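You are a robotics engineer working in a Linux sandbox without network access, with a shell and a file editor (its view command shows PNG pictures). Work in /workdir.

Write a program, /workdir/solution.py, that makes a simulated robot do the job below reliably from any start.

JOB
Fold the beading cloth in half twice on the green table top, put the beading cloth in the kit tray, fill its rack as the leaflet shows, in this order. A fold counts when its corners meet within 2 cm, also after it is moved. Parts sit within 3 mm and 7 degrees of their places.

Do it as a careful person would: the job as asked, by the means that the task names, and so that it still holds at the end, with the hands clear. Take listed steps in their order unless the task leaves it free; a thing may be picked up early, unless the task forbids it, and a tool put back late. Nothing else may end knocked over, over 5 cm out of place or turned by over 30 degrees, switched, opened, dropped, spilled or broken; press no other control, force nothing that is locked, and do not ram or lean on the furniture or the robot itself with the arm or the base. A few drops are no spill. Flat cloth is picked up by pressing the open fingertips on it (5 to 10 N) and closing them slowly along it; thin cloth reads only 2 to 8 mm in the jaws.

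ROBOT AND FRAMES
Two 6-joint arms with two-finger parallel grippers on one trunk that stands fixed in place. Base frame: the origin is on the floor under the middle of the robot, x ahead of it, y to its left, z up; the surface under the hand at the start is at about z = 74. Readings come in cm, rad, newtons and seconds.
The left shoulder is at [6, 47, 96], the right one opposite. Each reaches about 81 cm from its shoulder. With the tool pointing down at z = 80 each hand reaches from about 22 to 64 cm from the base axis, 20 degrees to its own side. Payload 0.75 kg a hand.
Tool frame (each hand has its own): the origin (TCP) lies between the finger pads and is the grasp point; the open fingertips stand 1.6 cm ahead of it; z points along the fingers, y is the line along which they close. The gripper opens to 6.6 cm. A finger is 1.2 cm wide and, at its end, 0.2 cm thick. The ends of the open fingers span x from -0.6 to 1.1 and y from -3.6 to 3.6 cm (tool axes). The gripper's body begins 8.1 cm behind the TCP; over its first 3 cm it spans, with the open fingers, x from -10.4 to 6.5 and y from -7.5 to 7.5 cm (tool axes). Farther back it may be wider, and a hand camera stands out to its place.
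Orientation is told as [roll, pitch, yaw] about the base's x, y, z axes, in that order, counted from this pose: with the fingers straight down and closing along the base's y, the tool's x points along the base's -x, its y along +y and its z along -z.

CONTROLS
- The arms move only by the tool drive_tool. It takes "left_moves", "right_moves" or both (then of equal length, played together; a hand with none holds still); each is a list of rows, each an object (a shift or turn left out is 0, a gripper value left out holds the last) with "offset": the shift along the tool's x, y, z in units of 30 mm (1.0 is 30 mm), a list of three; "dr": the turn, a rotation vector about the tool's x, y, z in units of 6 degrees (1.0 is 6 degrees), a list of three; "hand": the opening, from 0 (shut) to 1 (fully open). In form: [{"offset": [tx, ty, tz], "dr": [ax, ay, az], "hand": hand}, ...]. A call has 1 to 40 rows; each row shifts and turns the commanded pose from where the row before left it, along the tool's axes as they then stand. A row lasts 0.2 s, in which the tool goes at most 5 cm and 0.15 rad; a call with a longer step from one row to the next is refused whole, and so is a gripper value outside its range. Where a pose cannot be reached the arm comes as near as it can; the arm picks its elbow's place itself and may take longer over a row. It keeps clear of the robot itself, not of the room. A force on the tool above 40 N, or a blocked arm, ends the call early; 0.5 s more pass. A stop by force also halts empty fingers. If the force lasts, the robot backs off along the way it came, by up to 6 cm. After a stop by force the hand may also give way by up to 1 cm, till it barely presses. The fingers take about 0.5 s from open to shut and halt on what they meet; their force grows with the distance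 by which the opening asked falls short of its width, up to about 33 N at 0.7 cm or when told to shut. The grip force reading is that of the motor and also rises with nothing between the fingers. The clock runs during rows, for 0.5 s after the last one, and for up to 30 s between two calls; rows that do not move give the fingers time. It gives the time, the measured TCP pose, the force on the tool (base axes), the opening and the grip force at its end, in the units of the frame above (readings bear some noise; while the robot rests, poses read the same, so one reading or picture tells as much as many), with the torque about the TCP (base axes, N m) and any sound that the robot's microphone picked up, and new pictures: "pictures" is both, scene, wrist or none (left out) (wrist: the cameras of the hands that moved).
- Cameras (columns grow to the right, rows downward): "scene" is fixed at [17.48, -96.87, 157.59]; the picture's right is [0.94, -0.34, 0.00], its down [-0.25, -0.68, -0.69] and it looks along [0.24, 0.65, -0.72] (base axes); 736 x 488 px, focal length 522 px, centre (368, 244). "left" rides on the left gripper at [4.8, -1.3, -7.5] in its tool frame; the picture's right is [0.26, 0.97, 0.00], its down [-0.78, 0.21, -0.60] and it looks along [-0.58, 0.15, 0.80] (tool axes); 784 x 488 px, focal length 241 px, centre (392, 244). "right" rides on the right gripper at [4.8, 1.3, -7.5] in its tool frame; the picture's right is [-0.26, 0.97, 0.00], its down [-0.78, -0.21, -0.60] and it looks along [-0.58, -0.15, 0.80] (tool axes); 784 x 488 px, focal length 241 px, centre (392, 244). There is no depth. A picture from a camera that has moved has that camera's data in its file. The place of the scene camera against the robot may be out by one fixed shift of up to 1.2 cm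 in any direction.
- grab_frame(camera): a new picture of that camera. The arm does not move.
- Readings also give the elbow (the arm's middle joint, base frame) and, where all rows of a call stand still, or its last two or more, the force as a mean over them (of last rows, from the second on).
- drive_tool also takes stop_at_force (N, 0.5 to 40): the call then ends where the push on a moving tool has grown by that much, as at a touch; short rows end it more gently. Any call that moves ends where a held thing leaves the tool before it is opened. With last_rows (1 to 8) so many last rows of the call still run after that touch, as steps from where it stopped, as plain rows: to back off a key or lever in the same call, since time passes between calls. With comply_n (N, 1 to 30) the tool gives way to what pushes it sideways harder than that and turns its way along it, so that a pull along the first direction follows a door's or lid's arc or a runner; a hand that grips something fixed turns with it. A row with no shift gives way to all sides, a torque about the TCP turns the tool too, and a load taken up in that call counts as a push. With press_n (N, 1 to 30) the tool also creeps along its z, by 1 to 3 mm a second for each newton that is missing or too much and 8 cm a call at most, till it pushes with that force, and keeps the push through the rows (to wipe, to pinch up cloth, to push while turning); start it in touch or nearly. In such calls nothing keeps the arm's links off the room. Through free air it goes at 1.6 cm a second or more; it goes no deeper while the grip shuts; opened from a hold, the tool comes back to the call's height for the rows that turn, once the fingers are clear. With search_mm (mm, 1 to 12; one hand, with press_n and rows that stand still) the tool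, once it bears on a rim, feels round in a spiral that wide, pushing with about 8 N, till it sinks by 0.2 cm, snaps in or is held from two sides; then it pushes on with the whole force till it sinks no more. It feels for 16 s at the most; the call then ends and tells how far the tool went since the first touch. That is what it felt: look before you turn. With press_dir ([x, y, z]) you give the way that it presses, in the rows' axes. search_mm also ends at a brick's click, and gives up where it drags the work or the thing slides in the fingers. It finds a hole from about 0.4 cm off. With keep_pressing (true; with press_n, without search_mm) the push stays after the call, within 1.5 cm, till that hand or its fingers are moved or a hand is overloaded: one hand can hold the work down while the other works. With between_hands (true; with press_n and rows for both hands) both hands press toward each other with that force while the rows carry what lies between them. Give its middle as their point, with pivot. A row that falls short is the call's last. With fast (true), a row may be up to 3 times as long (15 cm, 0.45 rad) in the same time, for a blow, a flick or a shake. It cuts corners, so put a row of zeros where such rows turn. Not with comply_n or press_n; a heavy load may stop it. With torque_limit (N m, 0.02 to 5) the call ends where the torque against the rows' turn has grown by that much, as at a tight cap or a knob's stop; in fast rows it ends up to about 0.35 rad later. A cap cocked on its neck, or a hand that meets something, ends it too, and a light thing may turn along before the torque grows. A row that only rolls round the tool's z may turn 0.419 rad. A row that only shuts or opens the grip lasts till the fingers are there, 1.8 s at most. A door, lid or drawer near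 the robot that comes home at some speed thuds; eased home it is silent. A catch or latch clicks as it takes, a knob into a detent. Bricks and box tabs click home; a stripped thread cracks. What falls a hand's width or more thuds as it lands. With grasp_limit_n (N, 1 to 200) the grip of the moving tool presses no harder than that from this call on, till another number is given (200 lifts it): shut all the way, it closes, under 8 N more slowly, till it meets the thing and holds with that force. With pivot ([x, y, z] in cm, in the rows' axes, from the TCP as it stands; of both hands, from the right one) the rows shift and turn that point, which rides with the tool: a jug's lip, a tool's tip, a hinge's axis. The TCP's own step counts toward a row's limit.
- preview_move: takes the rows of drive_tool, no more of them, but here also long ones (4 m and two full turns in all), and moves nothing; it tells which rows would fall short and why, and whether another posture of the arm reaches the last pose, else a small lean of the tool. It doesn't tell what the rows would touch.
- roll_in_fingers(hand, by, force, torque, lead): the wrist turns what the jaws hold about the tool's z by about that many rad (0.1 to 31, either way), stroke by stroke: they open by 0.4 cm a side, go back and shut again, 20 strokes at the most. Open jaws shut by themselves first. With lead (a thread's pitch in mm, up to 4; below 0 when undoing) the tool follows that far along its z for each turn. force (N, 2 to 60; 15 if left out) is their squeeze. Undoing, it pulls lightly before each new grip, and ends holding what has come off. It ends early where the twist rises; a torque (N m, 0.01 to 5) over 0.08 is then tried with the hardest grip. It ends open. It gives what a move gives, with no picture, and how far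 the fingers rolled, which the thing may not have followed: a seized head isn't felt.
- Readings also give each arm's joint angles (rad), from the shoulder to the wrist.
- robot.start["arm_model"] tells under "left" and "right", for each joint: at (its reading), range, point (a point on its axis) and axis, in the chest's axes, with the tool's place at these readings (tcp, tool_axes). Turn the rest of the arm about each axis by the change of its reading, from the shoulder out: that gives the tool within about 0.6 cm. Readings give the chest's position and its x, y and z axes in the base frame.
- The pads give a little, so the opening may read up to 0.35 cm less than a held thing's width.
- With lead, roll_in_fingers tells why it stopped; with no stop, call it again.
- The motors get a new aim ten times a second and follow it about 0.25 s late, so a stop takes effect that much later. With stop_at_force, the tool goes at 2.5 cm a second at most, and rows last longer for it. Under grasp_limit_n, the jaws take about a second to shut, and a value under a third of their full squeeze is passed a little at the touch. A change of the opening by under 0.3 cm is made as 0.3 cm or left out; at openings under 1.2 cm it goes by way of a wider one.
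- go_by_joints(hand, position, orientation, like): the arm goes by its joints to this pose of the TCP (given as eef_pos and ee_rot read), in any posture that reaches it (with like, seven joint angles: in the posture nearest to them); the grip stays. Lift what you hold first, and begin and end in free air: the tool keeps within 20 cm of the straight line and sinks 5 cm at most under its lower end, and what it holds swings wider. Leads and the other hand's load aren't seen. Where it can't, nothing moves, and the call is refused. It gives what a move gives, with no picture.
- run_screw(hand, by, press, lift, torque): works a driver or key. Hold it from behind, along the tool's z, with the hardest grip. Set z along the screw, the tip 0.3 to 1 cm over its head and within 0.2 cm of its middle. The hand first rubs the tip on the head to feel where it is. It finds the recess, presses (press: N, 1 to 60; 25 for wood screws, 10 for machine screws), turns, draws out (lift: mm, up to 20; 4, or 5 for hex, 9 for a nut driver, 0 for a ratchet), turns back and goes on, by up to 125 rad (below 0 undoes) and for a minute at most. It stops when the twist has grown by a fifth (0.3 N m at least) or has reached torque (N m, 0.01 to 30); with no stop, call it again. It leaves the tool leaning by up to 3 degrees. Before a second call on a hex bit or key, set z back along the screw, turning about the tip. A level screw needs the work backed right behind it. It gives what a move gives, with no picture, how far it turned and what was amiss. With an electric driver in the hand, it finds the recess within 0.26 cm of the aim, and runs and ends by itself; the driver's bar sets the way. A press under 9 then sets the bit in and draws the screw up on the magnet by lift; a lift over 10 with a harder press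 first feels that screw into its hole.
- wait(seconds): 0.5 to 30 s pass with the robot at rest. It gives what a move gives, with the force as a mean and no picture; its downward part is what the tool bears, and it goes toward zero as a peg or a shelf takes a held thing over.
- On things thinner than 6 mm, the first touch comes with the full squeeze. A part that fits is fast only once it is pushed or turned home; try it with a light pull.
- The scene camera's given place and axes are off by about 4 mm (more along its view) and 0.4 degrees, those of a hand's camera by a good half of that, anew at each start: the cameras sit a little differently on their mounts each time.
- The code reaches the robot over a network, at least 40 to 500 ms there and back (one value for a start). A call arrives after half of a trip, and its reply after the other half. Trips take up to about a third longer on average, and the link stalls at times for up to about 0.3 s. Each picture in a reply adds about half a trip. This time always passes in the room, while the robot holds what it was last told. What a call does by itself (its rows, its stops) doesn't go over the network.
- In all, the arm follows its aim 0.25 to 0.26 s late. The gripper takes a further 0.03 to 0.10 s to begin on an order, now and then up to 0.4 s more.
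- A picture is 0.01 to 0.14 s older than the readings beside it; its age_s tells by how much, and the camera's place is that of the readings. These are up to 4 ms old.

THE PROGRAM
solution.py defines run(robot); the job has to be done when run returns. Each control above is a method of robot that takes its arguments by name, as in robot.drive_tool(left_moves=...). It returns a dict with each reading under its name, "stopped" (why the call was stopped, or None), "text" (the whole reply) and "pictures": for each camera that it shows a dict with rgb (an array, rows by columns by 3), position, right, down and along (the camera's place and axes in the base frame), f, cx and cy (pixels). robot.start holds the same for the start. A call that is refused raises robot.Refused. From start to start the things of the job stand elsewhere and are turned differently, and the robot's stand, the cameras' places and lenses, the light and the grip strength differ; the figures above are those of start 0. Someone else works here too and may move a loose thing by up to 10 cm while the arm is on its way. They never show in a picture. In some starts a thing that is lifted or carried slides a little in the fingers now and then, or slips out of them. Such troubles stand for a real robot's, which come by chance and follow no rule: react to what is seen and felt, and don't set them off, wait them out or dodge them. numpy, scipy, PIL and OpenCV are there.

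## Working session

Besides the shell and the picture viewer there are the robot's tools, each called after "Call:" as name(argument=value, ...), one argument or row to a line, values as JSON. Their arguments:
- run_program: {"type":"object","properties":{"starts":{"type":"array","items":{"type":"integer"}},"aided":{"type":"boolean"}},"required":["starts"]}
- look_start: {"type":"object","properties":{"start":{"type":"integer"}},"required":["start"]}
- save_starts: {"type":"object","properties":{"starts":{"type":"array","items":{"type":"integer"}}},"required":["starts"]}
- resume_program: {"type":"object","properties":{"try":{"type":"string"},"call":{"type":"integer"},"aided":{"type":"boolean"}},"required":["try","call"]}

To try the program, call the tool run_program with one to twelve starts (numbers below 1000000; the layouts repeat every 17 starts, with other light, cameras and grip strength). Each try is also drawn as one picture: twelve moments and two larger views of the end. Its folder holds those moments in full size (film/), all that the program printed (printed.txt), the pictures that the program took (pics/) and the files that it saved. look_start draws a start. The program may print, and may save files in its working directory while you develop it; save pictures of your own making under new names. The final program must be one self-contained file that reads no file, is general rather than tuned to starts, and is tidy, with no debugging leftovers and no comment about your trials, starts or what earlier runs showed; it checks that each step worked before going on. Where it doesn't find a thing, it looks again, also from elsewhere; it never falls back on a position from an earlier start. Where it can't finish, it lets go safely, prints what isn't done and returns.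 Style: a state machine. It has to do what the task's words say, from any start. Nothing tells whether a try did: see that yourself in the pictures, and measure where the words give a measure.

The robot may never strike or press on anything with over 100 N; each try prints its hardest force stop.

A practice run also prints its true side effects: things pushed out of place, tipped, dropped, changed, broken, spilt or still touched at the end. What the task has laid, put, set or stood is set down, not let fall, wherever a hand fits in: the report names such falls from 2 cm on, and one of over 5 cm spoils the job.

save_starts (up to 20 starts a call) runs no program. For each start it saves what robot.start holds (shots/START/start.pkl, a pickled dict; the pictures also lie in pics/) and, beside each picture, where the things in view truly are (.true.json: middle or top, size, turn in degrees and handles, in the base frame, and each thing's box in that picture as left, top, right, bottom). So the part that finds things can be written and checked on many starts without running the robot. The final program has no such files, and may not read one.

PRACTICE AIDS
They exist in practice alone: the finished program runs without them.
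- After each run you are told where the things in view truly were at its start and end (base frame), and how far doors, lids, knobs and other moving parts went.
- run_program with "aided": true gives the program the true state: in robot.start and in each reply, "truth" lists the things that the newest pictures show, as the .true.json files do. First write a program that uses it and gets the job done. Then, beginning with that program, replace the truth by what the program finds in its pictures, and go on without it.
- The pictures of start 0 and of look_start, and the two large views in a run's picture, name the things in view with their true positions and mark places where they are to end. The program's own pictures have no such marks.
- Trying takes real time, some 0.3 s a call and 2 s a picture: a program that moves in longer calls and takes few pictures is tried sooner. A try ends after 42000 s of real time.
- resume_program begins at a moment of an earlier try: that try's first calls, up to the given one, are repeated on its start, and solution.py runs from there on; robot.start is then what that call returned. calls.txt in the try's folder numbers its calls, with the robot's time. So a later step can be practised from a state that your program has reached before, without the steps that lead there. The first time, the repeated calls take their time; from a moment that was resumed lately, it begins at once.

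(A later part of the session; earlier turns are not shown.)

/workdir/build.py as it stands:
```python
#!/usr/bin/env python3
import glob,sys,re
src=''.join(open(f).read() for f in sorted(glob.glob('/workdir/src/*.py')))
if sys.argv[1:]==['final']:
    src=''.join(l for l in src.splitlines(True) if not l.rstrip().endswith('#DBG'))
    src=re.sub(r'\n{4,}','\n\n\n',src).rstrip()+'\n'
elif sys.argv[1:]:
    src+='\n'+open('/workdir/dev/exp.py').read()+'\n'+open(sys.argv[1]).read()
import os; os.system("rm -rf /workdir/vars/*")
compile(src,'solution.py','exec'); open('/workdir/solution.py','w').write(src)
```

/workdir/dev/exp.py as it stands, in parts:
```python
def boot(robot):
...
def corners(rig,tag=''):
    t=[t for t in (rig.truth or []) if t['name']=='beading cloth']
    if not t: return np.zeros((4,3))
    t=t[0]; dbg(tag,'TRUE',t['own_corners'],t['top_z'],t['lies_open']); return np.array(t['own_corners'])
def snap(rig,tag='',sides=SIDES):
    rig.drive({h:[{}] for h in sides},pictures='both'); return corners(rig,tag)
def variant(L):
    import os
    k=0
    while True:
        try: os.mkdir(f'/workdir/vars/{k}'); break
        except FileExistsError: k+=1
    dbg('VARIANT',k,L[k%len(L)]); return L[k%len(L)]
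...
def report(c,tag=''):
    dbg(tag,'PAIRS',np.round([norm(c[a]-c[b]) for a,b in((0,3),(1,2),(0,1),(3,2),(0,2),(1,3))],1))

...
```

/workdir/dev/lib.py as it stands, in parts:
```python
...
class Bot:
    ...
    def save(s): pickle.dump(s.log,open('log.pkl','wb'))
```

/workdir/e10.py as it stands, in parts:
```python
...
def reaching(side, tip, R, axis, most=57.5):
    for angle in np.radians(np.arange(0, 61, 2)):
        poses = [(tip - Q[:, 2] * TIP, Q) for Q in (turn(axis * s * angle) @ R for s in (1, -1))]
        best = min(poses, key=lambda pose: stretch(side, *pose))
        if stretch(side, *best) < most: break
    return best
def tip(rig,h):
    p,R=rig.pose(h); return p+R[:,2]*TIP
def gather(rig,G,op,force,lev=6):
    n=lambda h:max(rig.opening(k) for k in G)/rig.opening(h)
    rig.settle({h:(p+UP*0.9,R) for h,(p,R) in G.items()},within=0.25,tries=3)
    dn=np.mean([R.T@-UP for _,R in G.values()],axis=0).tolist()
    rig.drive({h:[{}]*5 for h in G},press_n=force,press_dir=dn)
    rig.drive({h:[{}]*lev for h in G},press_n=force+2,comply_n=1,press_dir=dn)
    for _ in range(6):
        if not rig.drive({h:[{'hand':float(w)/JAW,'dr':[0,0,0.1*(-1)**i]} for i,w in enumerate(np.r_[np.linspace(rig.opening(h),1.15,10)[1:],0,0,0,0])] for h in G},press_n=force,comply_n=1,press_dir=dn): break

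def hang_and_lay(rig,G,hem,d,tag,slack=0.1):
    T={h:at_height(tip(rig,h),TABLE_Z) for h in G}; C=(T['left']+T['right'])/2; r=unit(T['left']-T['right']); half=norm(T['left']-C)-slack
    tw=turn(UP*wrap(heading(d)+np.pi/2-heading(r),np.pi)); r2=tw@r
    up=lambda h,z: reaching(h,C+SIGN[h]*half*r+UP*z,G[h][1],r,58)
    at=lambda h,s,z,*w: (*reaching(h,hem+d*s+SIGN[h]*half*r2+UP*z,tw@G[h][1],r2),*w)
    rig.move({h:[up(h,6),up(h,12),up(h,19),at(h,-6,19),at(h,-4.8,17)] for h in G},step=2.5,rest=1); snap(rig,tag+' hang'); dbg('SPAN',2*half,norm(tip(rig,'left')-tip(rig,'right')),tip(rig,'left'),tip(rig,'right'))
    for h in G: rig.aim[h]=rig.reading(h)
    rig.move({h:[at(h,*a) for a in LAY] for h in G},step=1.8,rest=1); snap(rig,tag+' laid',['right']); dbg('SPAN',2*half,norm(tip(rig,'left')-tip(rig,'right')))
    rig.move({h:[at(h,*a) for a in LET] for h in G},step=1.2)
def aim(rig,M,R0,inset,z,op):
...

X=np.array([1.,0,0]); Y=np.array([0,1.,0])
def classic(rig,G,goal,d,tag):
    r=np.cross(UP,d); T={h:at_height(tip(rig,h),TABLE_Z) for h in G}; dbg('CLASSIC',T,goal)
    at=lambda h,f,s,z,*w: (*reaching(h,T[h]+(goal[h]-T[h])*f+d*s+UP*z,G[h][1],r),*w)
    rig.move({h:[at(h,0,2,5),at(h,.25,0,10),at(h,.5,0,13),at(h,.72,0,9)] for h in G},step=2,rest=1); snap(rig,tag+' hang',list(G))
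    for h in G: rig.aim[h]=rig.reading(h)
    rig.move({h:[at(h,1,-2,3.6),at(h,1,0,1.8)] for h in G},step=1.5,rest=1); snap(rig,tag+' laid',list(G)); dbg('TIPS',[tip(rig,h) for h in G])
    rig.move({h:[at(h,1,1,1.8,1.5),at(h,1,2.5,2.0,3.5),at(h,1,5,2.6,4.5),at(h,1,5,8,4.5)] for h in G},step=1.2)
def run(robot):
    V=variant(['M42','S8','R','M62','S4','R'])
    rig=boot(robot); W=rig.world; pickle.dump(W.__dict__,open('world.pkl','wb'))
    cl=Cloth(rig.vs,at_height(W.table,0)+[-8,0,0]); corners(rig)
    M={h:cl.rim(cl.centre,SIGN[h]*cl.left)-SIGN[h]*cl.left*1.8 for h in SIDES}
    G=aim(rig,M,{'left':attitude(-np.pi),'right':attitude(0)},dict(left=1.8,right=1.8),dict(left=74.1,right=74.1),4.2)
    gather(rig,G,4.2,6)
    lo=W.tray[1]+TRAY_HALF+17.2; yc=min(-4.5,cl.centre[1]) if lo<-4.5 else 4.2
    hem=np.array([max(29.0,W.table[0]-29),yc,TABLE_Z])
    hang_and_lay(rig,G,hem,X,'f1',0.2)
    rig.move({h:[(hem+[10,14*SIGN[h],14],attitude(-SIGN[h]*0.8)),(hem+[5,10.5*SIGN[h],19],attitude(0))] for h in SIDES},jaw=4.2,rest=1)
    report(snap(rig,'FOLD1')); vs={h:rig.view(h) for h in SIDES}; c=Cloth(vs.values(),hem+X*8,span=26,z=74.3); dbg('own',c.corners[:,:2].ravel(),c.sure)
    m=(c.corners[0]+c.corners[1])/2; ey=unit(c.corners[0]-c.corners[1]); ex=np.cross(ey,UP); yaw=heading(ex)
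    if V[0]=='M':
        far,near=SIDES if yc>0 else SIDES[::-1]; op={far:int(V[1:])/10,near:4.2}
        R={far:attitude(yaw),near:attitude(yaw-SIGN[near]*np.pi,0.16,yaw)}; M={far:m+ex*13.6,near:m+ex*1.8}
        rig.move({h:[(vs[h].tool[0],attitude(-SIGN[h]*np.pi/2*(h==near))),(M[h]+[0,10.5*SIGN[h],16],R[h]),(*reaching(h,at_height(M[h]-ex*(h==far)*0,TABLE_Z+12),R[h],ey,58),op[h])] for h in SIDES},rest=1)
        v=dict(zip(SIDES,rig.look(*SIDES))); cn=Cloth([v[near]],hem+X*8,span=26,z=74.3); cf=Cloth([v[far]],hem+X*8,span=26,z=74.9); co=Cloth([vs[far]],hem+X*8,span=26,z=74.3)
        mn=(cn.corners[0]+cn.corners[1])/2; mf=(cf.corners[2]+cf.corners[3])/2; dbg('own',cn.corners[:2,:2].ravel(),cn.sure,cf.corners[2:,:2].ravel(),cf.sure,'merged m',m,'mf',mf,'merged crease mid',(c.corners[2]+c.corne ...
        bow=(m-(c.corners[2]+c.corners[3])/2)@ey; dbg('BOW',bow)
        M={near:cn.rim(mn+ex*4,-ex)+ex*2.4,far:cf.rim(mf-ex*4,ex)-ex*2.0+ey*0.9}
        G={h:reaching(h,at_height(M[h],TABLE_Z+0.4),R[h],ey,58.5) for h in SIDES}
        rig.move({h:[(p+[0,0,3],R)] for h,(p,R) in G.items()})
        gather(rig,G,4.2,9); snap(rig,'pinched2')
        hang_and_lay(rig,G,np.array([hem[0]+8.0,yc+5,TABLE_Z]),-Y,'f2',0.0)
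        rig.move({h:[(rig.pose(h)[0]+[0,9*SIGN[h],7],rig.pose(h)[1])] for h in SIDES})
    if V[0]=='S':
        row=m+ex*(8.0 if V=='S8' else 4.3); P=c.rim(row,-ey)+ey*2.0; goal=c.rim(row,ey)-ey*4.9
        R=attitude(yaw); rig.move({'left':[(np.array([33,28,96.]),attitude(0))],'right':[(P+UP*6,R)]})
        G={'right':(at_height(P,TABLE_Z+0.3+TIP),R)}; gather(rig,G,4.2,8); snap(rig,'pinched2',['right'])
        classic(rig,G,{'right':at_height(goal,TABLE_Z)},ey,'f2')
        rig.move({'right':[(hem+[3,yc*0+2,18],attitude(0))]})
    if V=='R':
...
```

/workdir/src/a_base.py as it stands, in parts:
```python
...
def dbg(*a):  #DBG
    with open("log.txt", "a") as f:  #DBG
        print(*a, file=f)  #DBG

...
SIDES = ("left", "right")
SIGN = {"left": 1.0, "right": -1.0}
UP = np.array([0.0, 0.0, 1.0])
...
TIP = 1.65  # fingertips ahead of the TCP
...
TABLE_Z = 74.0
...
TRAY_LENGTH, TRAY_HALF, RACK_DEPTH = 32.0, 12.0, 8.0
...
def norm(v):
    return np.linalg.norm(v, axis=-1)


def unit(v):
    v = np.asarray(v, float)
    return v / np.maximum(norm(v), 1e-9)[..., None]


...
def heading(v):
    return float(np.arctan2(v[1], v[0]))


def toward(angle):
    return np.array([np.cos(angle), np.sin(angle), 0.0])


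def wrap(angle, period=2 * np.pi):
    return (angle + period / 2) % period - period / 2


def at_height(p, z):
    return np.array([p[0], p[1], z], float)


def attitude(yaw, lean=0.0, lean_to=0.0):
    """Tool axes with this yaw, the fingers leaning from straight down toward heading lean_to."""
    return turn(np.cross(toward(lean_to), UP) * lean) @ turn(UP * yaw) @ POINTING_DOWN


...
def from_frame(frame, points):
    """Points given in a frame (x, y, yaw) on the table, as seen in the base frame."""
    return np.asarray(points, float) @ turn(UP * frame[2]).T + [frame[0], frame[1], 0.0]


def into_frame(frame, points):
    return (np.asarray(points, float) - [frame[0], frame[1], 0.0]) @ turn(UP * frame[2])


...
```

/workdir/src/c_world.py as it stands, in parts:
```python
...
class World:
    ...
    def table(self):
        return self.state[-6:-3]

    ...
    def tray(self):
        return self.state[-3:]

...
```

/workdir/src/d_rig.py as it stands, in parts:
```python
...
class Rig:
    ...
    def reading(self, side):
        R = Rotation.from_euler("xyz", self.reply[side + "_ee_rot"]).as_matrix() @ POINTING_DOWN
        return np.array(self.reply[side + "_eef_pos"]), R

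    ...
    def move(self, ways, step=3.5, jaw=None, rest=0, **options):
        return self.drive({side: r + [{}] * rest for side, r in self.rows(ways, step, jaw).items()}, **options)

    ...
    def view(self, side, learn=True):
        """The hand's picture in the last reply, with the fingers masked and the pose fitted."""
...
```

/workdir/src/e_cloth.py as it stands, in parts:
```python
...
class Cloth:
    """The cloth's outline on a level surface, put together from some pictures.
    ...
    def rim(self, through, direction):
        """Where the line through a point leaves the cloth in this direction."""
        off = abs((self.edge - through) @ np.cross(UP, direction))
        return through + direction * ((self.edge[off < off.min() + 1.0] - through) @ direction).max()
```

View /workdir/v/a.png

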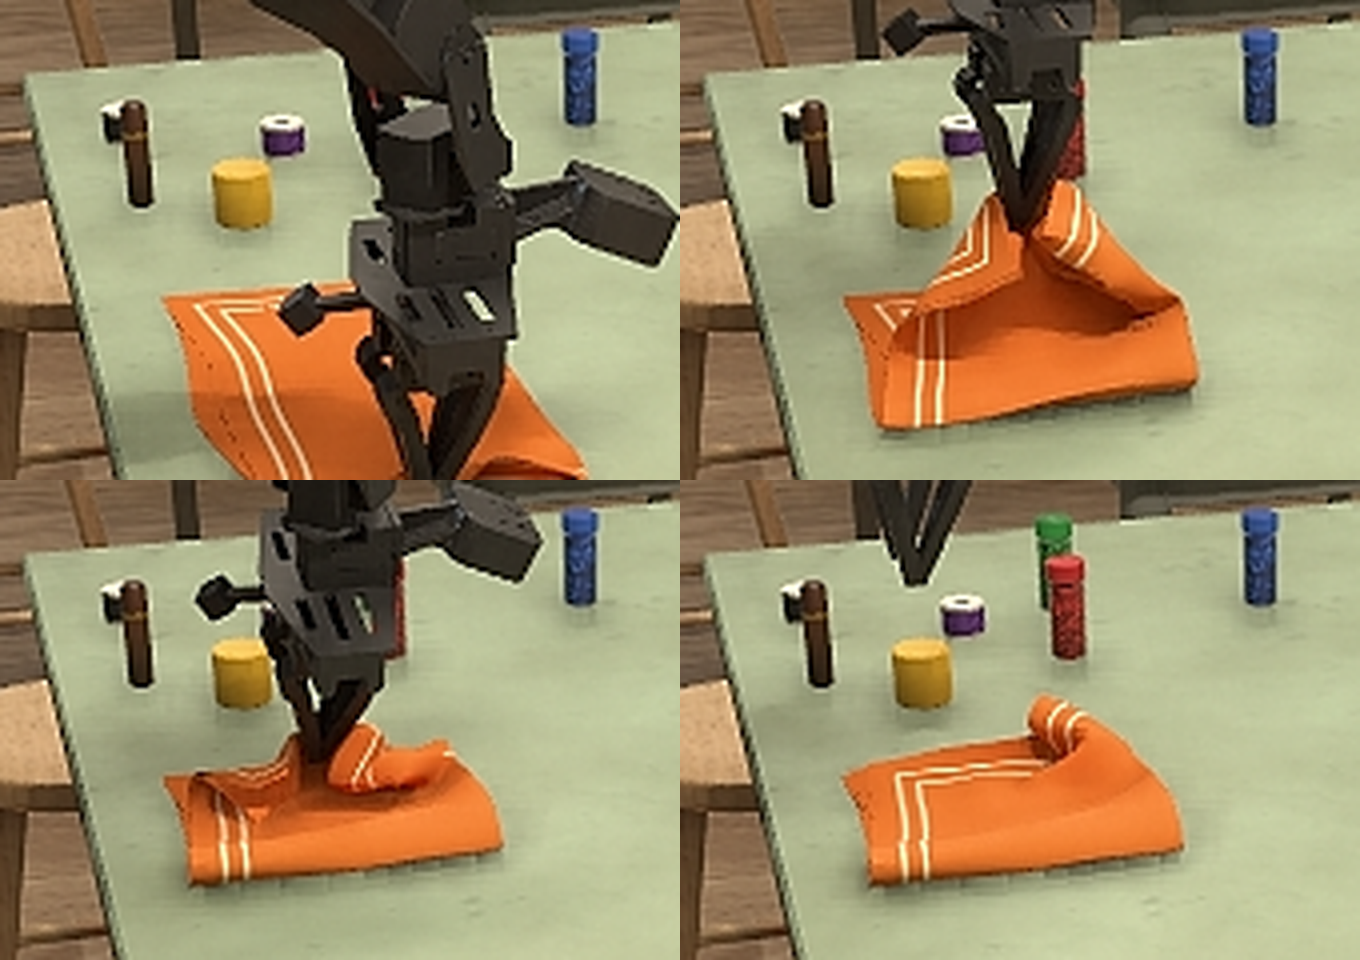

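```bash
cd /workdir; for d in runs/017_*; do echo == $d; grep -E "^own|f1 hang|f1 laid|FOLD1|^ TRUE|SPAN" $d/log.txt | head -8 | cut -c1-150; grep -E "n13 .*comply" $d/log.txt | head -2 | cut -c1-170; done; python3 - <<'E'
import glob
from PIL import Image
ds=sorted(glob.glob('/workdir/runs/017_*'))
W=Image.new('RGB',(392*4,244*3))
for i,d in enumerate(ds):
    L=sorted(glob.glob(d+'/pics/*_scene.png'))[1][:-10]
    for k,s in enumerate(('left','right')):
        W.paste(Image.open(L+f'_{s}.png').resize((392,244)),(((i%2)*2+k)*392,(i//2)*244))
W.save('/workdir/v/a.png')
E
```

```text
== runs/017_start0
 TRUE [[25.8, 11.6, 74.1], [28.9, -20.6, 74.1], [61.1, -18.0, 74.1], [58.0, 14.2, 74.1]] 74.3 1.0
own left [58.04 13.75 25.74 11.74] [ True  True] [42.03 10.43 74.1 ]
own right [ 28.48 -20.1   60.79 -17.79] [ True  True] [ 44.55 -17.79  74.1 ]
f1 hang TRUE [[24.0, 13.1, 76.2], [23.1, -19.2, 76.4], [23.6, -20.1, 76.4], [24.5, 12.1, 76.5]] 92.3 0.12
SPAN 27.73286367496954 27.604739939883117 [23.79  9.49 90.63] [ 23.91 -18.12  90.65]
f1 laid TRUE [[29.0, 12.4, 74.3], [29.0, -19.9, 74.2], [29.5, -20.7, 74.1], [29.6, 11.6, 74.1]] 76.5 0.5
SPAN 27.73286367496954 28.144968569638987
FOLD1 TRUE [[29.0, 12.4, 74.3], [29.0, -19.9, 74.2], [29.5, -20.7, 74.1], [29.6, 11.6, 74.1]] 75.4 0.54
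  [9] t20.0 w72 n13 l [42.16 10.23 75.75] 0.04 F9.2 T0.02 o0.27 g8.6 r [ 44.91 -17.79  75.84] 0.10 F9.7 T-0.03 o0.29 g4.5 press_n comply_n press_dir 
  [25] t59.9 w344 n13 l [30.98 -4.95 75.83] 1.00 F10.9 T0.17 o0.27 g5.9 r [42.86 -3.83 75.73] 0.58 F11.4 T-0.07 o0.27 g7.1 press_n comply_n press_dir 
== runs/017_start1
 TRUE [[25.3, 14.8, 74.1], [27.6, -17.5, 74.1], [59.9, -15.7, 74.1], [57.5, 16.5, 74.1]] 74.3 1.0
own left [57.23 16.12 24.92 14.54] [ True  True] [41.19 13.02 74.1 ]
own right [ 27.2  -17.43  59.32 -15.62] [ True  True] [ 43.19 -15.35  74.1 ]
f1 hang TRUE [[24.9, 13.2, 76.2], [23.5, -19.1, 76.1], [23.9, -20.0, 76.1], [25.2, 12.2, 76.5]] 92.0 0.12
SPAN 27.35138482068177 27.302179971866057 [23.95  9.34 90.76] [ 23.93 -17.96  90.42]
f1 laid TRUE [[29.1, 12.6, 74.3], [29.8, -19.7, 74.3], [30.2, -20.5, 74.1], [29.7, 11.8, 74.1]] 76.8 0.51
SPAN 27.35138482068177 27.547809041478676
FOLD1 TRUE [[29.1, 12.6, 74.3], [29.7, -19.7, 74.2], [30.2, -20.5, 74.1], [29.7, 11.8, 74.1]] 75.5 0.53
  [10] t21.6 w76 n13 l [41.38 12.35 75.84] 0.23 F9.2 T0.12 o0.27 g13.7 r [ 43.41 -15.35  75.82] -0.09 F9.3 T-0.03 o0.3 g5.6 press_n comply_n press_dir 
  [23] t51.9 w303 n13 r [ 37.61 -18.01  75.82] 0.55 F10.4 T0.01 o0.7 g28.0 press_n comply_n press_dir 
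== runs/017_start3
 TRUE [[26.7, 11.4, 74.1], [30.9, -20.7, 74.1], [63.0, -17.2, 74.1], [58.8, 14.9, 74.1]] 74.3 1.0
own left [26.52 11.85 58.86 13.99] [ True  True] [42.85 10.59 74.1 ]
own right [ 30.04 -20.32  62.16 -17.27] [ True  True] [ 45.99 -17.7   74.1 ]
f1 hang TRUE [[24.1, 13.6, 78.1], [23.8, -18.6, 76.2], [25.0, -20.4, 76.3], [25.4, 11.7, 77.5]] 92.2 0.14
SPAN 27.846610414934425 27.768923616517167 [23.86  9.46 90.64] [ 24.01 -18.31  90.63]
f1 laid TRUE [[30.8, 13.6, 74.1], [29.3, -18.8, 74.2], [29.9, -20.4, 74.1], [30.4, 11.8, 74.1]] 76.4 0.51
SPAN 27.846610414934425 28.118829868252472
FOLD1 TRUE [[30.8, 13.5, 74.1], [29.3, -18.8, 74.2], [29.9, -20.5, 74.1], [30.4, 11.7, 74.1]] 76.3 0.52
  [9] t20.1 w80 n13 l [42.99 10.34 75.89] 0.07 F8.9 T0.02 o0.27 g4.5 r [ 46.16 -17.75  75.78] 0.02 F8.8 T-0.18 o0.27 g6.4 press_n comply_n press_dir 
  [28] t62.9 w385 n13 l [33.15  6.44 75.95] 0.05 F12.4 T-0.07 o0.2 g5.5 r [29.86 -3.29 75.94] 0.63 F10.2 T-0.06 o0.24 g32.6 press_n comply_n press_dir 
== runs/017_start4
 TRUE [[27.8, 15.5, 74.1], [28.8, -16.8, 74.1], [61.1, -16.4, 74.1], [60.1, 15.9, 74.1]] 74.3 1.0
own left [59.81 16.31 27.63 15.45] [ True  True] [43.78 13.59 74.1 ]
own right [ 29.09 -17.12  61.41 -16.2 ] [ True  True] [ 45.22 -15.56  74.1 ]
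f1 hang TRUE [[25.0, 12.8, 76.5], [22.7, -19.5, 76.2], [23.0, -20.4, 76.3], [25.0, 11.8, 76.7]] 92.2 0.11
SPAN 28.377467188005497 28.519851785040455 [23.88  9.85 90.7 ] [ 23.98 -18.66  90.62]
f1 laid TRUE [[28.8, 12.8, 74.3], [28.7, -19.6, 74.3], [29.0, -20.4, 74.1], [29.3, 11.9, 74.1]] 76.6 0.51
SPAN 28.377467188005497 28.70336581396418
FOLD1 TRUE [[28.8, 12.8, 74.3], [28.6, -19.6, 74.2], [28.9, -20.4, 74.1], [29.3, 11.9, 74.1]] 75.5 0.53
  [9] t19.5 w72 n13 l [43.9  13.32 75.79] 0.25 F8.2 T0.11 o0.34 g5.0 r [ 45.43 -15.44  75.7 ] -0.22 F8.9 T-0.07 o0.28 g5.2 press_n comply_n press_dir 
  [25] t57.6 w342 n13 l [30.61 -4.51 75.97] 1.06 F10.4 T0.08 o0.28 g4.8 r [42.61 -3.12 75.81] 0.53 F12.7 T0.01 o0.4 g10.4 press_n comply_n press_dir 
== runs/017_start5
 TRUE [[28.2, 12.7, 74.1], [28.1, -19.7, 74.1], [60.4, -20.3, 74.1], [60.5, 11.9, 74.1]] 74.3 1.0
own left [60.52 11.58 28.14 12.73] [ True  True] [44.25  9.83 74.1 ]
own right [ 27.71 -19.29  60.   -20.19] [ True  True] [ 43.89 -18.67  74.1 ]
f1 hang TRUE [[24.4, 12.9, 76.3], [23.0, -19.4, 76.4], [23.3, -20.2, 76.4], [24.6, 12.0, 76.6]] 92.2 0.11
SPAN 27.900364741515645 27.911094452250843 [24.07  9.44 90.67] [ 24.16 -18.47  90.71]
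f1 laid TRUE [[29.0, 12.8, 74.2], [28.8, -19.6, 74.2], [29.5, -20.3, 74.1], [29.5, 12.0, 74.1]] 76.5 0.5
SPAN 27.900364741515645 28.20639991716808
FOLD1 TRUE [[29.0, 12.8, 74.2], [28.8, -19.5, 74.2], [29.4, -20.3, 74.1], [29.5, 12.0, 74.1]] 75.5 0.53
  [10] t23.7 w85 n13 l [44.29  9.57 75.81] 0.27 F9.4 T0.01 o0.27 g10.6 r [ 43.99 -18.74  75.9 ] 0.09 F8.4 T0.02 o0.29 g6.1 press_n comply_n press_dir 
  [30] t72.5 w429 n13 l [29.07  2.51 76.2 ] 2.61 F11.4 T0.10 o0.51 g14.0 r [25.68 -3.75 75.97] -0.71 F11.6 T0.10 o0.0 g25.6 press_n comply_n press_dir 
== runs/017_start7
 TRUE [[28.6, 15.4, 74.1], [31.2, -16.9, 74.1], [63.5, -14.9, 74.1], [60.9, 17.3, 74.1]] 74.3 1.0
own left [28.58 15.66 60.79 16.74] [ True  True] [44.77 13.81 74.1 ]
own right [ 30.96 -16.32  63.12 -14.91] [ True  True] [ 46.99 -14.46  74.1 ]
f1 hang TRUE [[24.5, 13.8, 78.3], [22.2, -18.3, 76.2], [22.1, -20.2, 76.4], [25.3, 11.7, 77.7]] 92.2 0.15
SPAN 27.79986648715818 27.76797791748371 [23.84  9.4  90.74] [ 24.06 -18.37  90.53]
f1 laid TRUE [[30.7, 13.7, 74.1], [28.8, -18.6, 74.2], [29.5, -20.4, 74.1], [30.3, 11.9, 74.1]] 76.6 0.5
SPAN 27.79986648715818 28.173142951810366
FOLD1 TRUE [[30.9, 13.9, 74.1], [28.7, -18.4, 74.2], [29.5, -20.2, 74.1], [30.5, 12.1, 74.1]] 76.0 0.53
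  [9] t20.0 w73 n13 l [44.87 13.67 75.75] 0.04 F7.4 T-0.07 o0.38 g7.6 r [ 47.28 -14.46  75.76] -0.31 F10.1 T-0.08 o0.3 g3.8 press_n comply_n press_dir 
  [22] t50.5 w290 n13 r [ 34.4  -17.96  75.81] 0.71 F9.8 T0.02 o0.29 g23.3 press_n comply_n press_dir 
```

View /workdir/v/a.png

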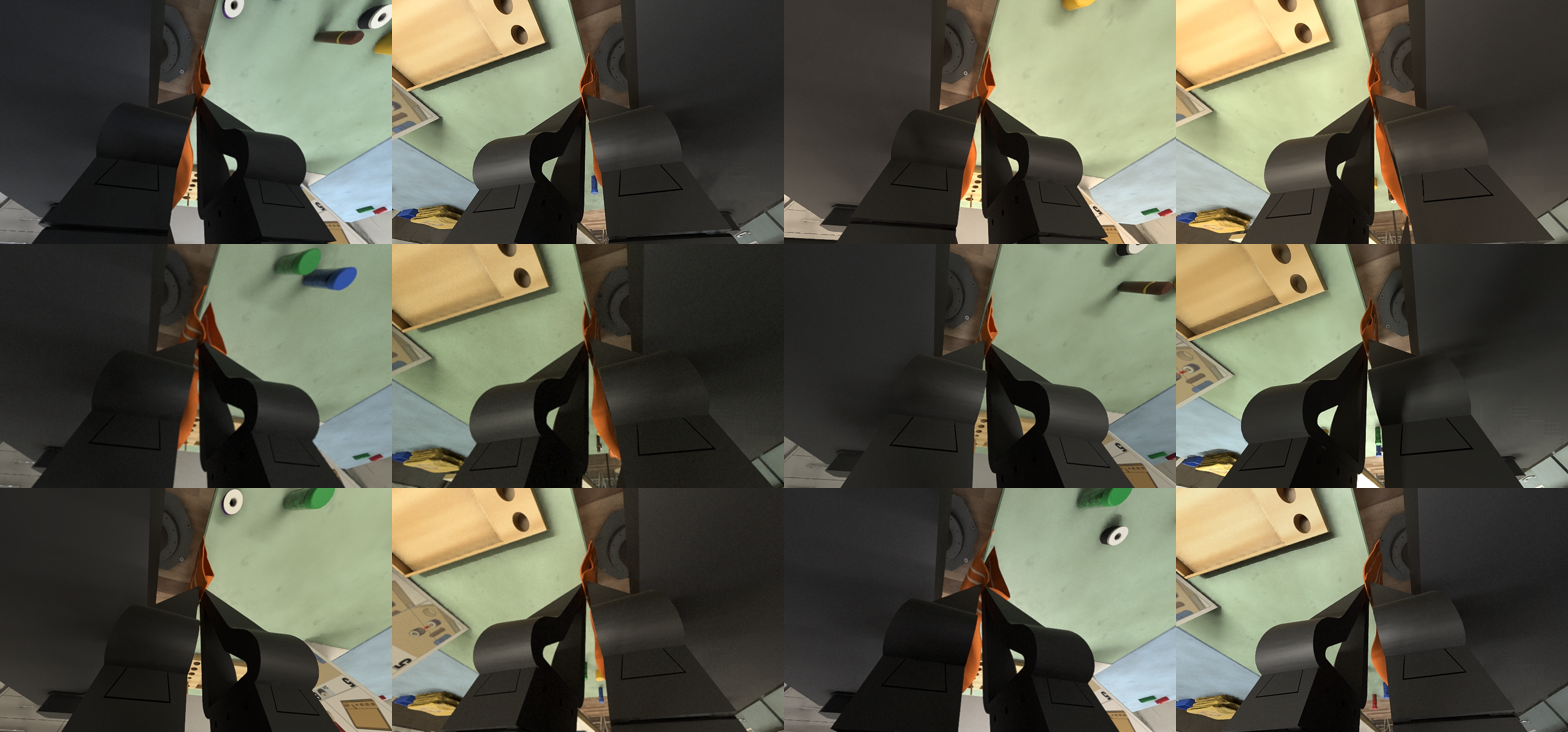

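```bash
cd /workdir; python3 - <<'E'
import glob
from PIL import Image
ds=['runs/017_start1','runs/017_start3','runs/017_start7']
W=Image.new('RGB',(1500,1000))
for i,d in enumerate(ds):
    L=sorted(glob.glob(d+'/pics/*_scene.png'))[1][:-10]
    W.paste(Image.open(L+'_left.png').crop((320,60,480,220)).resize((500,500),Image.LANCZOS),(i*500,0))
    W.paste(Image.open(L+'_scene.png').crop((140,60,400,320)).resize((500,500),Image.LANCZOS),(i*500,500))
W.save('/workdir/v/a.png')
E
sed -n 1,40p runs/017_start3/log.txt | cut -c1-200 | sed -n 10,30p
```

```text
     view right (180, 186, 259) 111 [-0.15 -0.13 -0.06] [ 0.18  0.15 -0.18]
table [53.9  -2.39 -0.03] tray [ 28.79 -35.18  -0.04]
 TRUE [[26.7, 11.4, 74.1], [30.9, -20.7, 74.1], [63.0, -17.2, 74.1], [58.8, 14.9, 74.1]] 74.3 1.0
  [3] t8.4 w22 n13 l [43.23 10.35 87.72] -0.02 F-0.5 T-0.02 o4.22 g0.0 r [ 44.97 -17.92  87.77] 0.36 F0.1 T0.10 o4.22 g0.0 
  [4] t9.2 w25 n1 l [43.23 10.34 87.72] -0.02 F0.1 T-0.03 o4.22 g0.1 r [ 44.98 -17.91  87.78] 0.36 F-0.3 T0.08 o4.22 g0.1 pictures 
     view left (67, 68, 99) 0 [-0.42 -0.33  0.02] [-0.03 -0.05 -0.46]
     view right (63, 70, 86) 0 [-0.13 -0.16  0.04] [-0.34 -0.05  0.93]
own left [26.52 11.85 58.86 13.99] [ True  True] [42.85 10.59 74.1 ]
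own right [ 30.04 -20.32  62.16 -17.27] [ True  True] [ 45.99 -17.7   74.1 ]
  [5] t11.8 w30 n8 l [43.33 10.56 77.31] 0.48 F2.7 T-0.02 o4.22 g0.1 r [ 46.1  -17.09  77.37] -0.60 F3.9 T-0.09 o4.22 g0.1 
     settle {'l': (array([-0.48,  0.03, -0.56]), array([0.41, 0.53, 0.15])), 'r': (array([-0.11, -0.61, -0.62]), array([-0.89,  0.5 , -0.19]))}
  [6] t13.4 w32 n5 l [42.85 10.57 76.81] -0.08 F2.4 T0.09 o4.22 g0.1 r [ 46.01 -17.8   76.83] 0.26 F3.7 T-0.06 o4.22 g0.0 
     settle {'l': (array([-0.  ,  0.02, -0.06]), array([ 0.27, -0.05, -0.15])), 'r': (array([-0.01,  0.11, -0.08]), array([ 0.24, -0.24,  0.19]))}
  [7] t15.1 w39 n5 l [42.83 10.71 75.87] -0.03 F10.3 T0.21 o4.22 g0.1 r [ 46.07 -17.79  75.77] -0.04 F11.7 T-0.17 o4.22 g0.2 press_n press_dir 
  [8] t16.9 w55 n6 l [42.85 10.69 75.87] -0.03 F9.9 T0.21 o4.22 g0.6 r [ 46.08 -17.78  75.77] -0.04 F11.3 T-0.17 o4.22 g0.0 press_n comply_n press_dir 
  [9] t20.1 w80 n13 l [42.99 10.34 75.89] 0.07 F8.9 T0.02 o0.27 g4.5 r [ 46.16 -17.75  75.78] 0.02 F8.8 T-0.18 o0.27 g6.4 press_n comply_n press_dir 
  [10] t25.0 w110 n21 l [23.87  9.41 92.34] -0.25 F2.8 T0.05 o0.27 g4.6 r [ 24.   -18.29  92.3 ] -0.29 F3.9 T-0.10 o0.27 g6.1 
  [11] t25.9 w118 n1 l [23.86  9.45 92.29] -0.18 F2.3 T0.02 o0.27 g4.3 r [ 24.   -18.3   92.28] -0.29 F2.7 T-0.15 o0.27 g7.0 pictures 
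f1 hang TRUE [[24.1, 13.6, 78.1], [23.8, -18.6, 76.2], [25.0, -20.4, 76.3], [25.4, 11.7, 77.5]] 92.2 0.14
SPAN 27.846610414934425 27.768923616517167 [23.86  9.46 90.64] [ 24.01 -18.31  90.63]
  [12] t30.6 w162 n19 l [43.05  9.52 76.49] -0.70 F2.2 T0.01 o0.27 g4.8 r [ 43.03 -18.59  76.64] 0.74 F3.3 T0.10 o0.31 g7.0 
```

View /workdir/v/a.png

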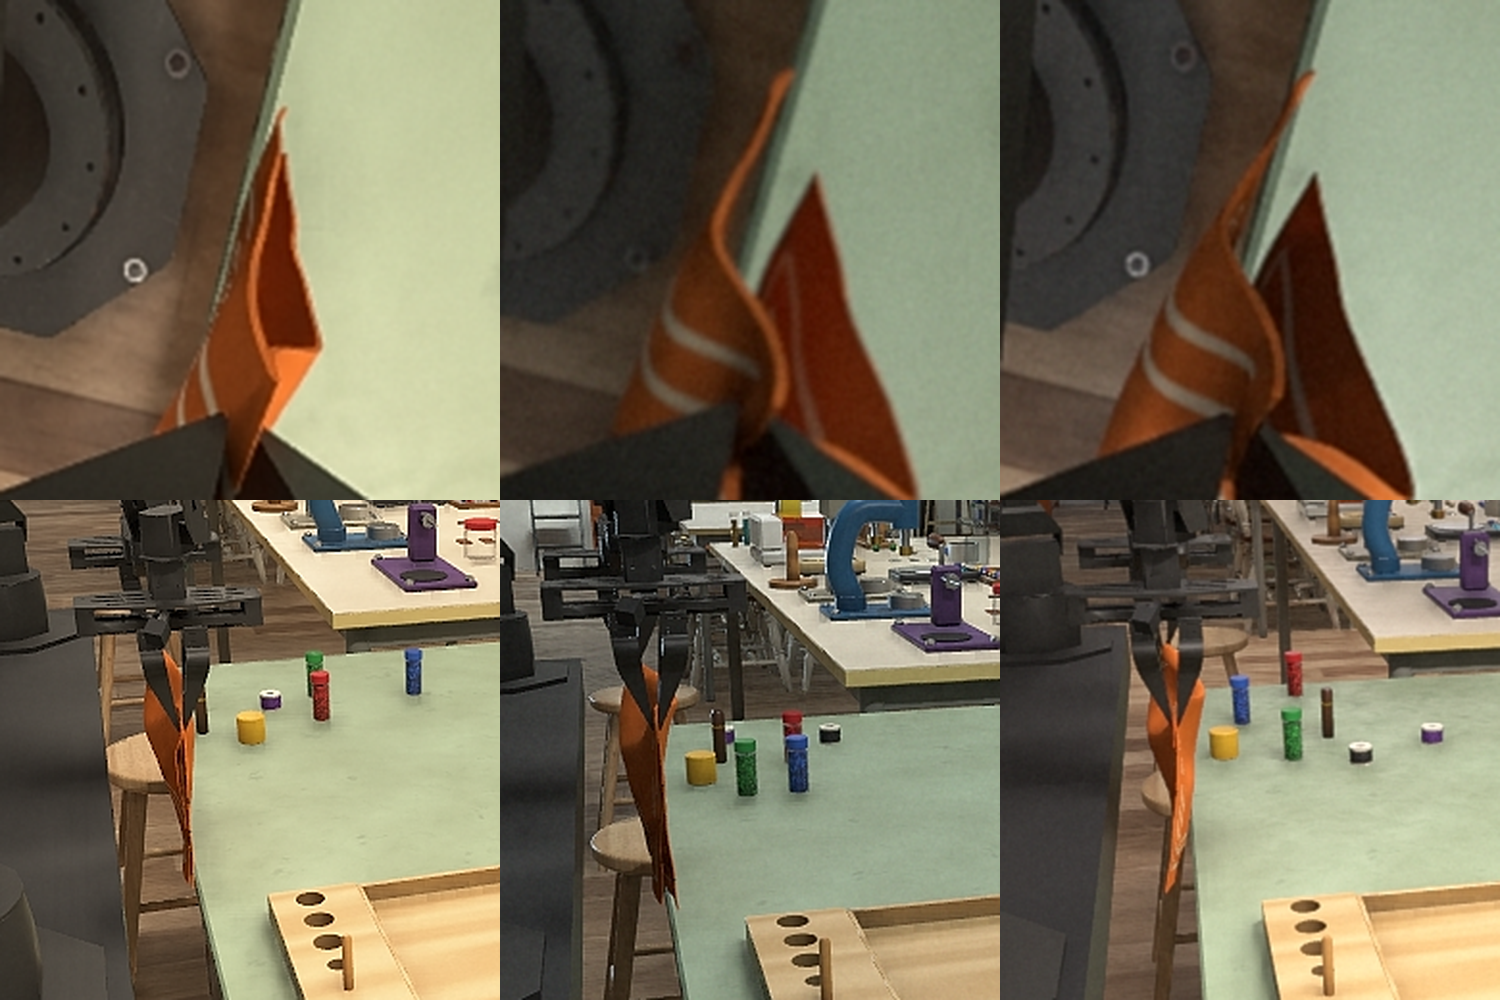

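```bash
cd /workdir; grep -n -A14 "carry\|CARRY" e8.py | tail -30 | cut -c1-260; grep -E "FOLD2|CARR|TRAY|END|PAIRS" runs/015_start6/log.txt | tail -8 | cut -c1-200; nproc
```

```text
66:    rig.move({'right':[w(P-Y*1.5,4.5,0),w(goal+Y*13-X*4,6,hd*0.7)]},step=2,rest=1); snap(rig,'carry',['right'])
67-    rig.move({'right':[w(goal+Y*5,6,0.1),w(goal,4.5,0),w(E,2.8,0)]},step=2,rest=1); snap(rig,'over',['right'])
68-    rig.move({'right':[w(E-Y*0.5,2.4,0,1.5),w(E-Y*1.5,2.6,0,4),w(E-Y*1.5,7,0,4),w(goal-X*8,16,0,4)]},step=1.5); report(snap(rig,'END',['right']))
 PAIRS [ 1.1  1.  32.3 32.2 33.2 31.3]
FOLD2 TRUE [[31.2, 8.1, 74.1], [30.5, -0.3, 74.3], [30.5, -0.9, 74.1], [32.5, 8.5, 74.1]] 77.2 0.23
 PAIRS [1.4 0.6 8.4 9.6 9.  9. ]
END TRUE [[49.7, -23.3, 75.3], [48.7, -20.1, 74.6], [48.4, -20.2, 74.7], [50.7, -22.6, 75.1]] 77.8 0.25
 PAIRS [1.2 0.3 3.4 3.3 3.4 3.2]
2
```

```bash
cd /workdir; python3 - <<'E'
s=open('e10.py').read()
head=s[:s.index("X=np.array")]
head=head.replace("press_n=force,comply_n=1,press_dir=dn): break","press_n=force,press_dir=dn,pictures='both',**(dict(comply_n=1) if comply else {})): break").replace("def gather(rig,G,op,force,lev=6):","def gather(rig,G,op,force,lev=6,comply=True):")
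head=head.replace("rig.move({h:[up(h,6),up(h,12),","rig.move({h:[up(h,4)] for h in G},step=2.5,rest=1,pictures='wrist')\n    rig.move({h:[up(h,12),")
head=head.replace("step=2.5,rest=1); snap(rig,tag+' hang');","step=2.5,rest=2,pictures='both'); corners(rig,tag+' hang');").replace("step=1.8,rest=1); snap(rig,tag+' laid',['right']);","step=1.8);")
open('e11.py','w').write(head+'''
X=np.array([1.,0,0]); Y=np.array([0,1.,0])
def fold1(rig,inset=1.8,comply=True):
    W=rig.world; cl=Cloth(rig.vs,at_height(W.table,0)+[-8,0,0]); corners(rig)
    M={h:cl.rim(cl.centre,SIGN[h]*cl.left)-SIGN[h]*cl.left*1.8 for h in SIDES}
    G=aim(rig,M,{'left':attitude(-np.pi),'right':attitude(0)},dict(left=inset,right=1.8),dict(left=74.1,right=74.1),4.2)
    gather(rig,G,4.2,6,comply=comply); corners(rig,'pinch1')
    lo=W.tray[1]+TRAY_HALF+17.2; yc=min(-4.5,cl.centre[1]) if lo<-4.5 else max(lo,-2)
    hem=np.array([max(29.0,W.table[0]-29),yc,TABLE_Z])
    hang_and_lay(rig,G,hem,X,'f1',0.2)
    rig.move({h:[(hem+[10,14*SIGN[h],14],attitude(-SIGN[h]*0.8)),(hem+[5,10.5*SIGN[h],19],attitude(0))] for h in SIDES},jaw=4.2,rest=2,pictures='both')
    report(corners(rig,'FOLD1')); return hem
def fold2(rig,hem,gx=7.4,gy=5.0):
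    W=rig.world; vs={h:rig.view(h) for h in SIDES}; c=Cloth(vs.values(),hem+X*8,span=26,z=74.3); dbg('own',c.corners[:,:2].ravel(),c.sure)
    ey=unit(c.corners[0]-c.corners[1]); ex=np.cross(ey,UP); R=attitude(heading(ex))
    cr=Cloth([vs['right']],hem+X*8,span=26,z=74.3); B=cr.corners[1]; dbg('ownB',B,cr.sure)
    P=cr.rim(B+ex*8.0+ey*5,-ey)+ey*2.0
    rig.move({'left':[(np.array([33,28,96.]),attitude(0))],'right':[(P+UP*6,R)]})
    gather(rig,{'right':(at_height(P,TABLE_Z+0.3+TIP),R)},4.2,8); corners(rig,'pinch2')
    T=at_height(tip(rig,'right'),TABLE_Z); yL=max(W.tray[1]+TRAY_HALF+19,0.0); s=max(0,T[1]+28.2-yL)
    at=lambda O,a,z,*w: (*reaching('right',O+ey*a+UP*z,R,ex),*w)
    rig.move({'right':[at(T,1,4),at(T,4-s/2,9),at(T,7-s,12),at(T,12-s,13)]},step=2,rest=2,pictures='both'); tr=corners(rig,'top2')
    c=Cloth([rig.view('right')],hem+X*8,span=26,z=74.3); A=c.corners[0]; dbg('ownA',c.corners[:,:2].ravel(),c.sure,'expected',T+ey*(29.4-s)-ex*8)
    if not c.sure[0] or norm((A-T+ex*8)@ex)>2: A=np.array([min(tr[[0,3],0]),max(tr[[0,3],1]),74]); dbg('USING TRUTH')
    Gl=at_height(A+ex*gx-ey*gy,TABLE_Z)
    rig.move({'right':[at(Gl,-7,9)]},step=2,rest=1); rig.aim['right']=rig.reading('right')
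    rig.move({'right':[at(Gl,-2,3.6),at(Gl,0,1.8)]},step=1.5,rest=1); dbg('TIP',tip(rig,'right'),Gl)
    rig.move({'right':[at(Gl,1,1.8,1.5),at(Gl,2.5,2.0,3.5),at(Gl,5,2.6,4.5),at(Gl,5,8,4.5)]},step=1.2)
    rig.move({'right':[at(Gl-ex*1,-6,15,4.2)]},rest=2,pictures='both'); report(corners(rig,'FOLD2')); rig.view('right')
    S=Gl+ex*5.6
    rig.move({'right':[at(S,-6,7,0),at(S,-6,2.6,0)]},step=2.5,rest=1); rig.aim['right']=rig.reading('right')
    rig.move({'right':[at(S,0,2.4),at(S,6,2.2),at(S,7,6),at(Gl-ex*1,-6,15,4.2)]},step=2,rest=2,pictures='both'); report(corners(rig,'STROKED'))
    return Gl
def carry(rig,Gl,inset):
    W=rig.world; c=Cloth([rig.view('right')],Gl,span=22,z=74.6); dbg('ownF',c.corners[:,:2].ravel(),c.sure,c.size,c.area)
    ex,ey=c.ahead,c.left; R=attitude(heading(ex)); P=c.rim(c.centre,-ey)+ey*inset
    rig.move({'right':[(P+UP*7,R)]},jaw=4.2)
    gather(rig,{'right':(at_height(P,TABLE_Z+0.9+TIP),R)},4.2,9); report(corners(rig,'pinch3'))
    T=at_height(tip(rig,'right'),TABLE_Z); E=from_frame(W.tray,[20,-8.2+inset,TABLE_Z]); tx,ty=toward(W.tray[2]),toward(W.tray[2]+np.pi/2)
    w=lambda p,z,a,*o:(p+UP*(z+TIP),attitude(a),*o); K=E+ty*17-tx*1.5; a=wrap(heading(K-T)+np.pi/2).clip(-0.6,0.6)
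    rig.move({'right':[w(T,4,heading(ex)),w(T+(K-T)*0.4,8,a*0.6),w(K,8,a*0.5)]},step=2,rest=1,pictures='both'); report(corners(rig,'carry'))
    rig.move({'right':[w(E+ty*10,7,W.tray[2]),w(E+ty*4,5,W.tray[2])]},step=2,rest=1); rig.aim['right']=rig.reading('right')
    rig.move({'right':[w(E,2.6,W.tray[2])]},step=1.5,rest=1,pictures='both'); report(corners(rig,'over'))
    rig.move({'right':[w(E-ty*0.3,2.4,W.tray[2],1.5),w(E-ty*0.8,2.6,W.tray[2],4),w(E-ty*0.8,7,W.tray[2],4)]},step=1.5)
    rig.move({'right':[w(E-tx*6+ty*3,16,0,4.2)]},rest=2,pictures='both'); t=corners(rig,'END'); report(t); rig.view('right'); dbg('INTRAY',into_frame(W.tray,t)[:,:2].ravel())
def run(robot):
    V=variant([(1.1,True,2.0),(1.8,False,2.0),(1.1,False,4.0),(2.8,True,4.0)])
    rig=boot(robot); hem=fold1(rig,V[0],V[1]); Gl=fold2(rig,hem); carry(rig,Gl,V[2])
''')
E
./build.py e11.py
```

```text
(no output)
```

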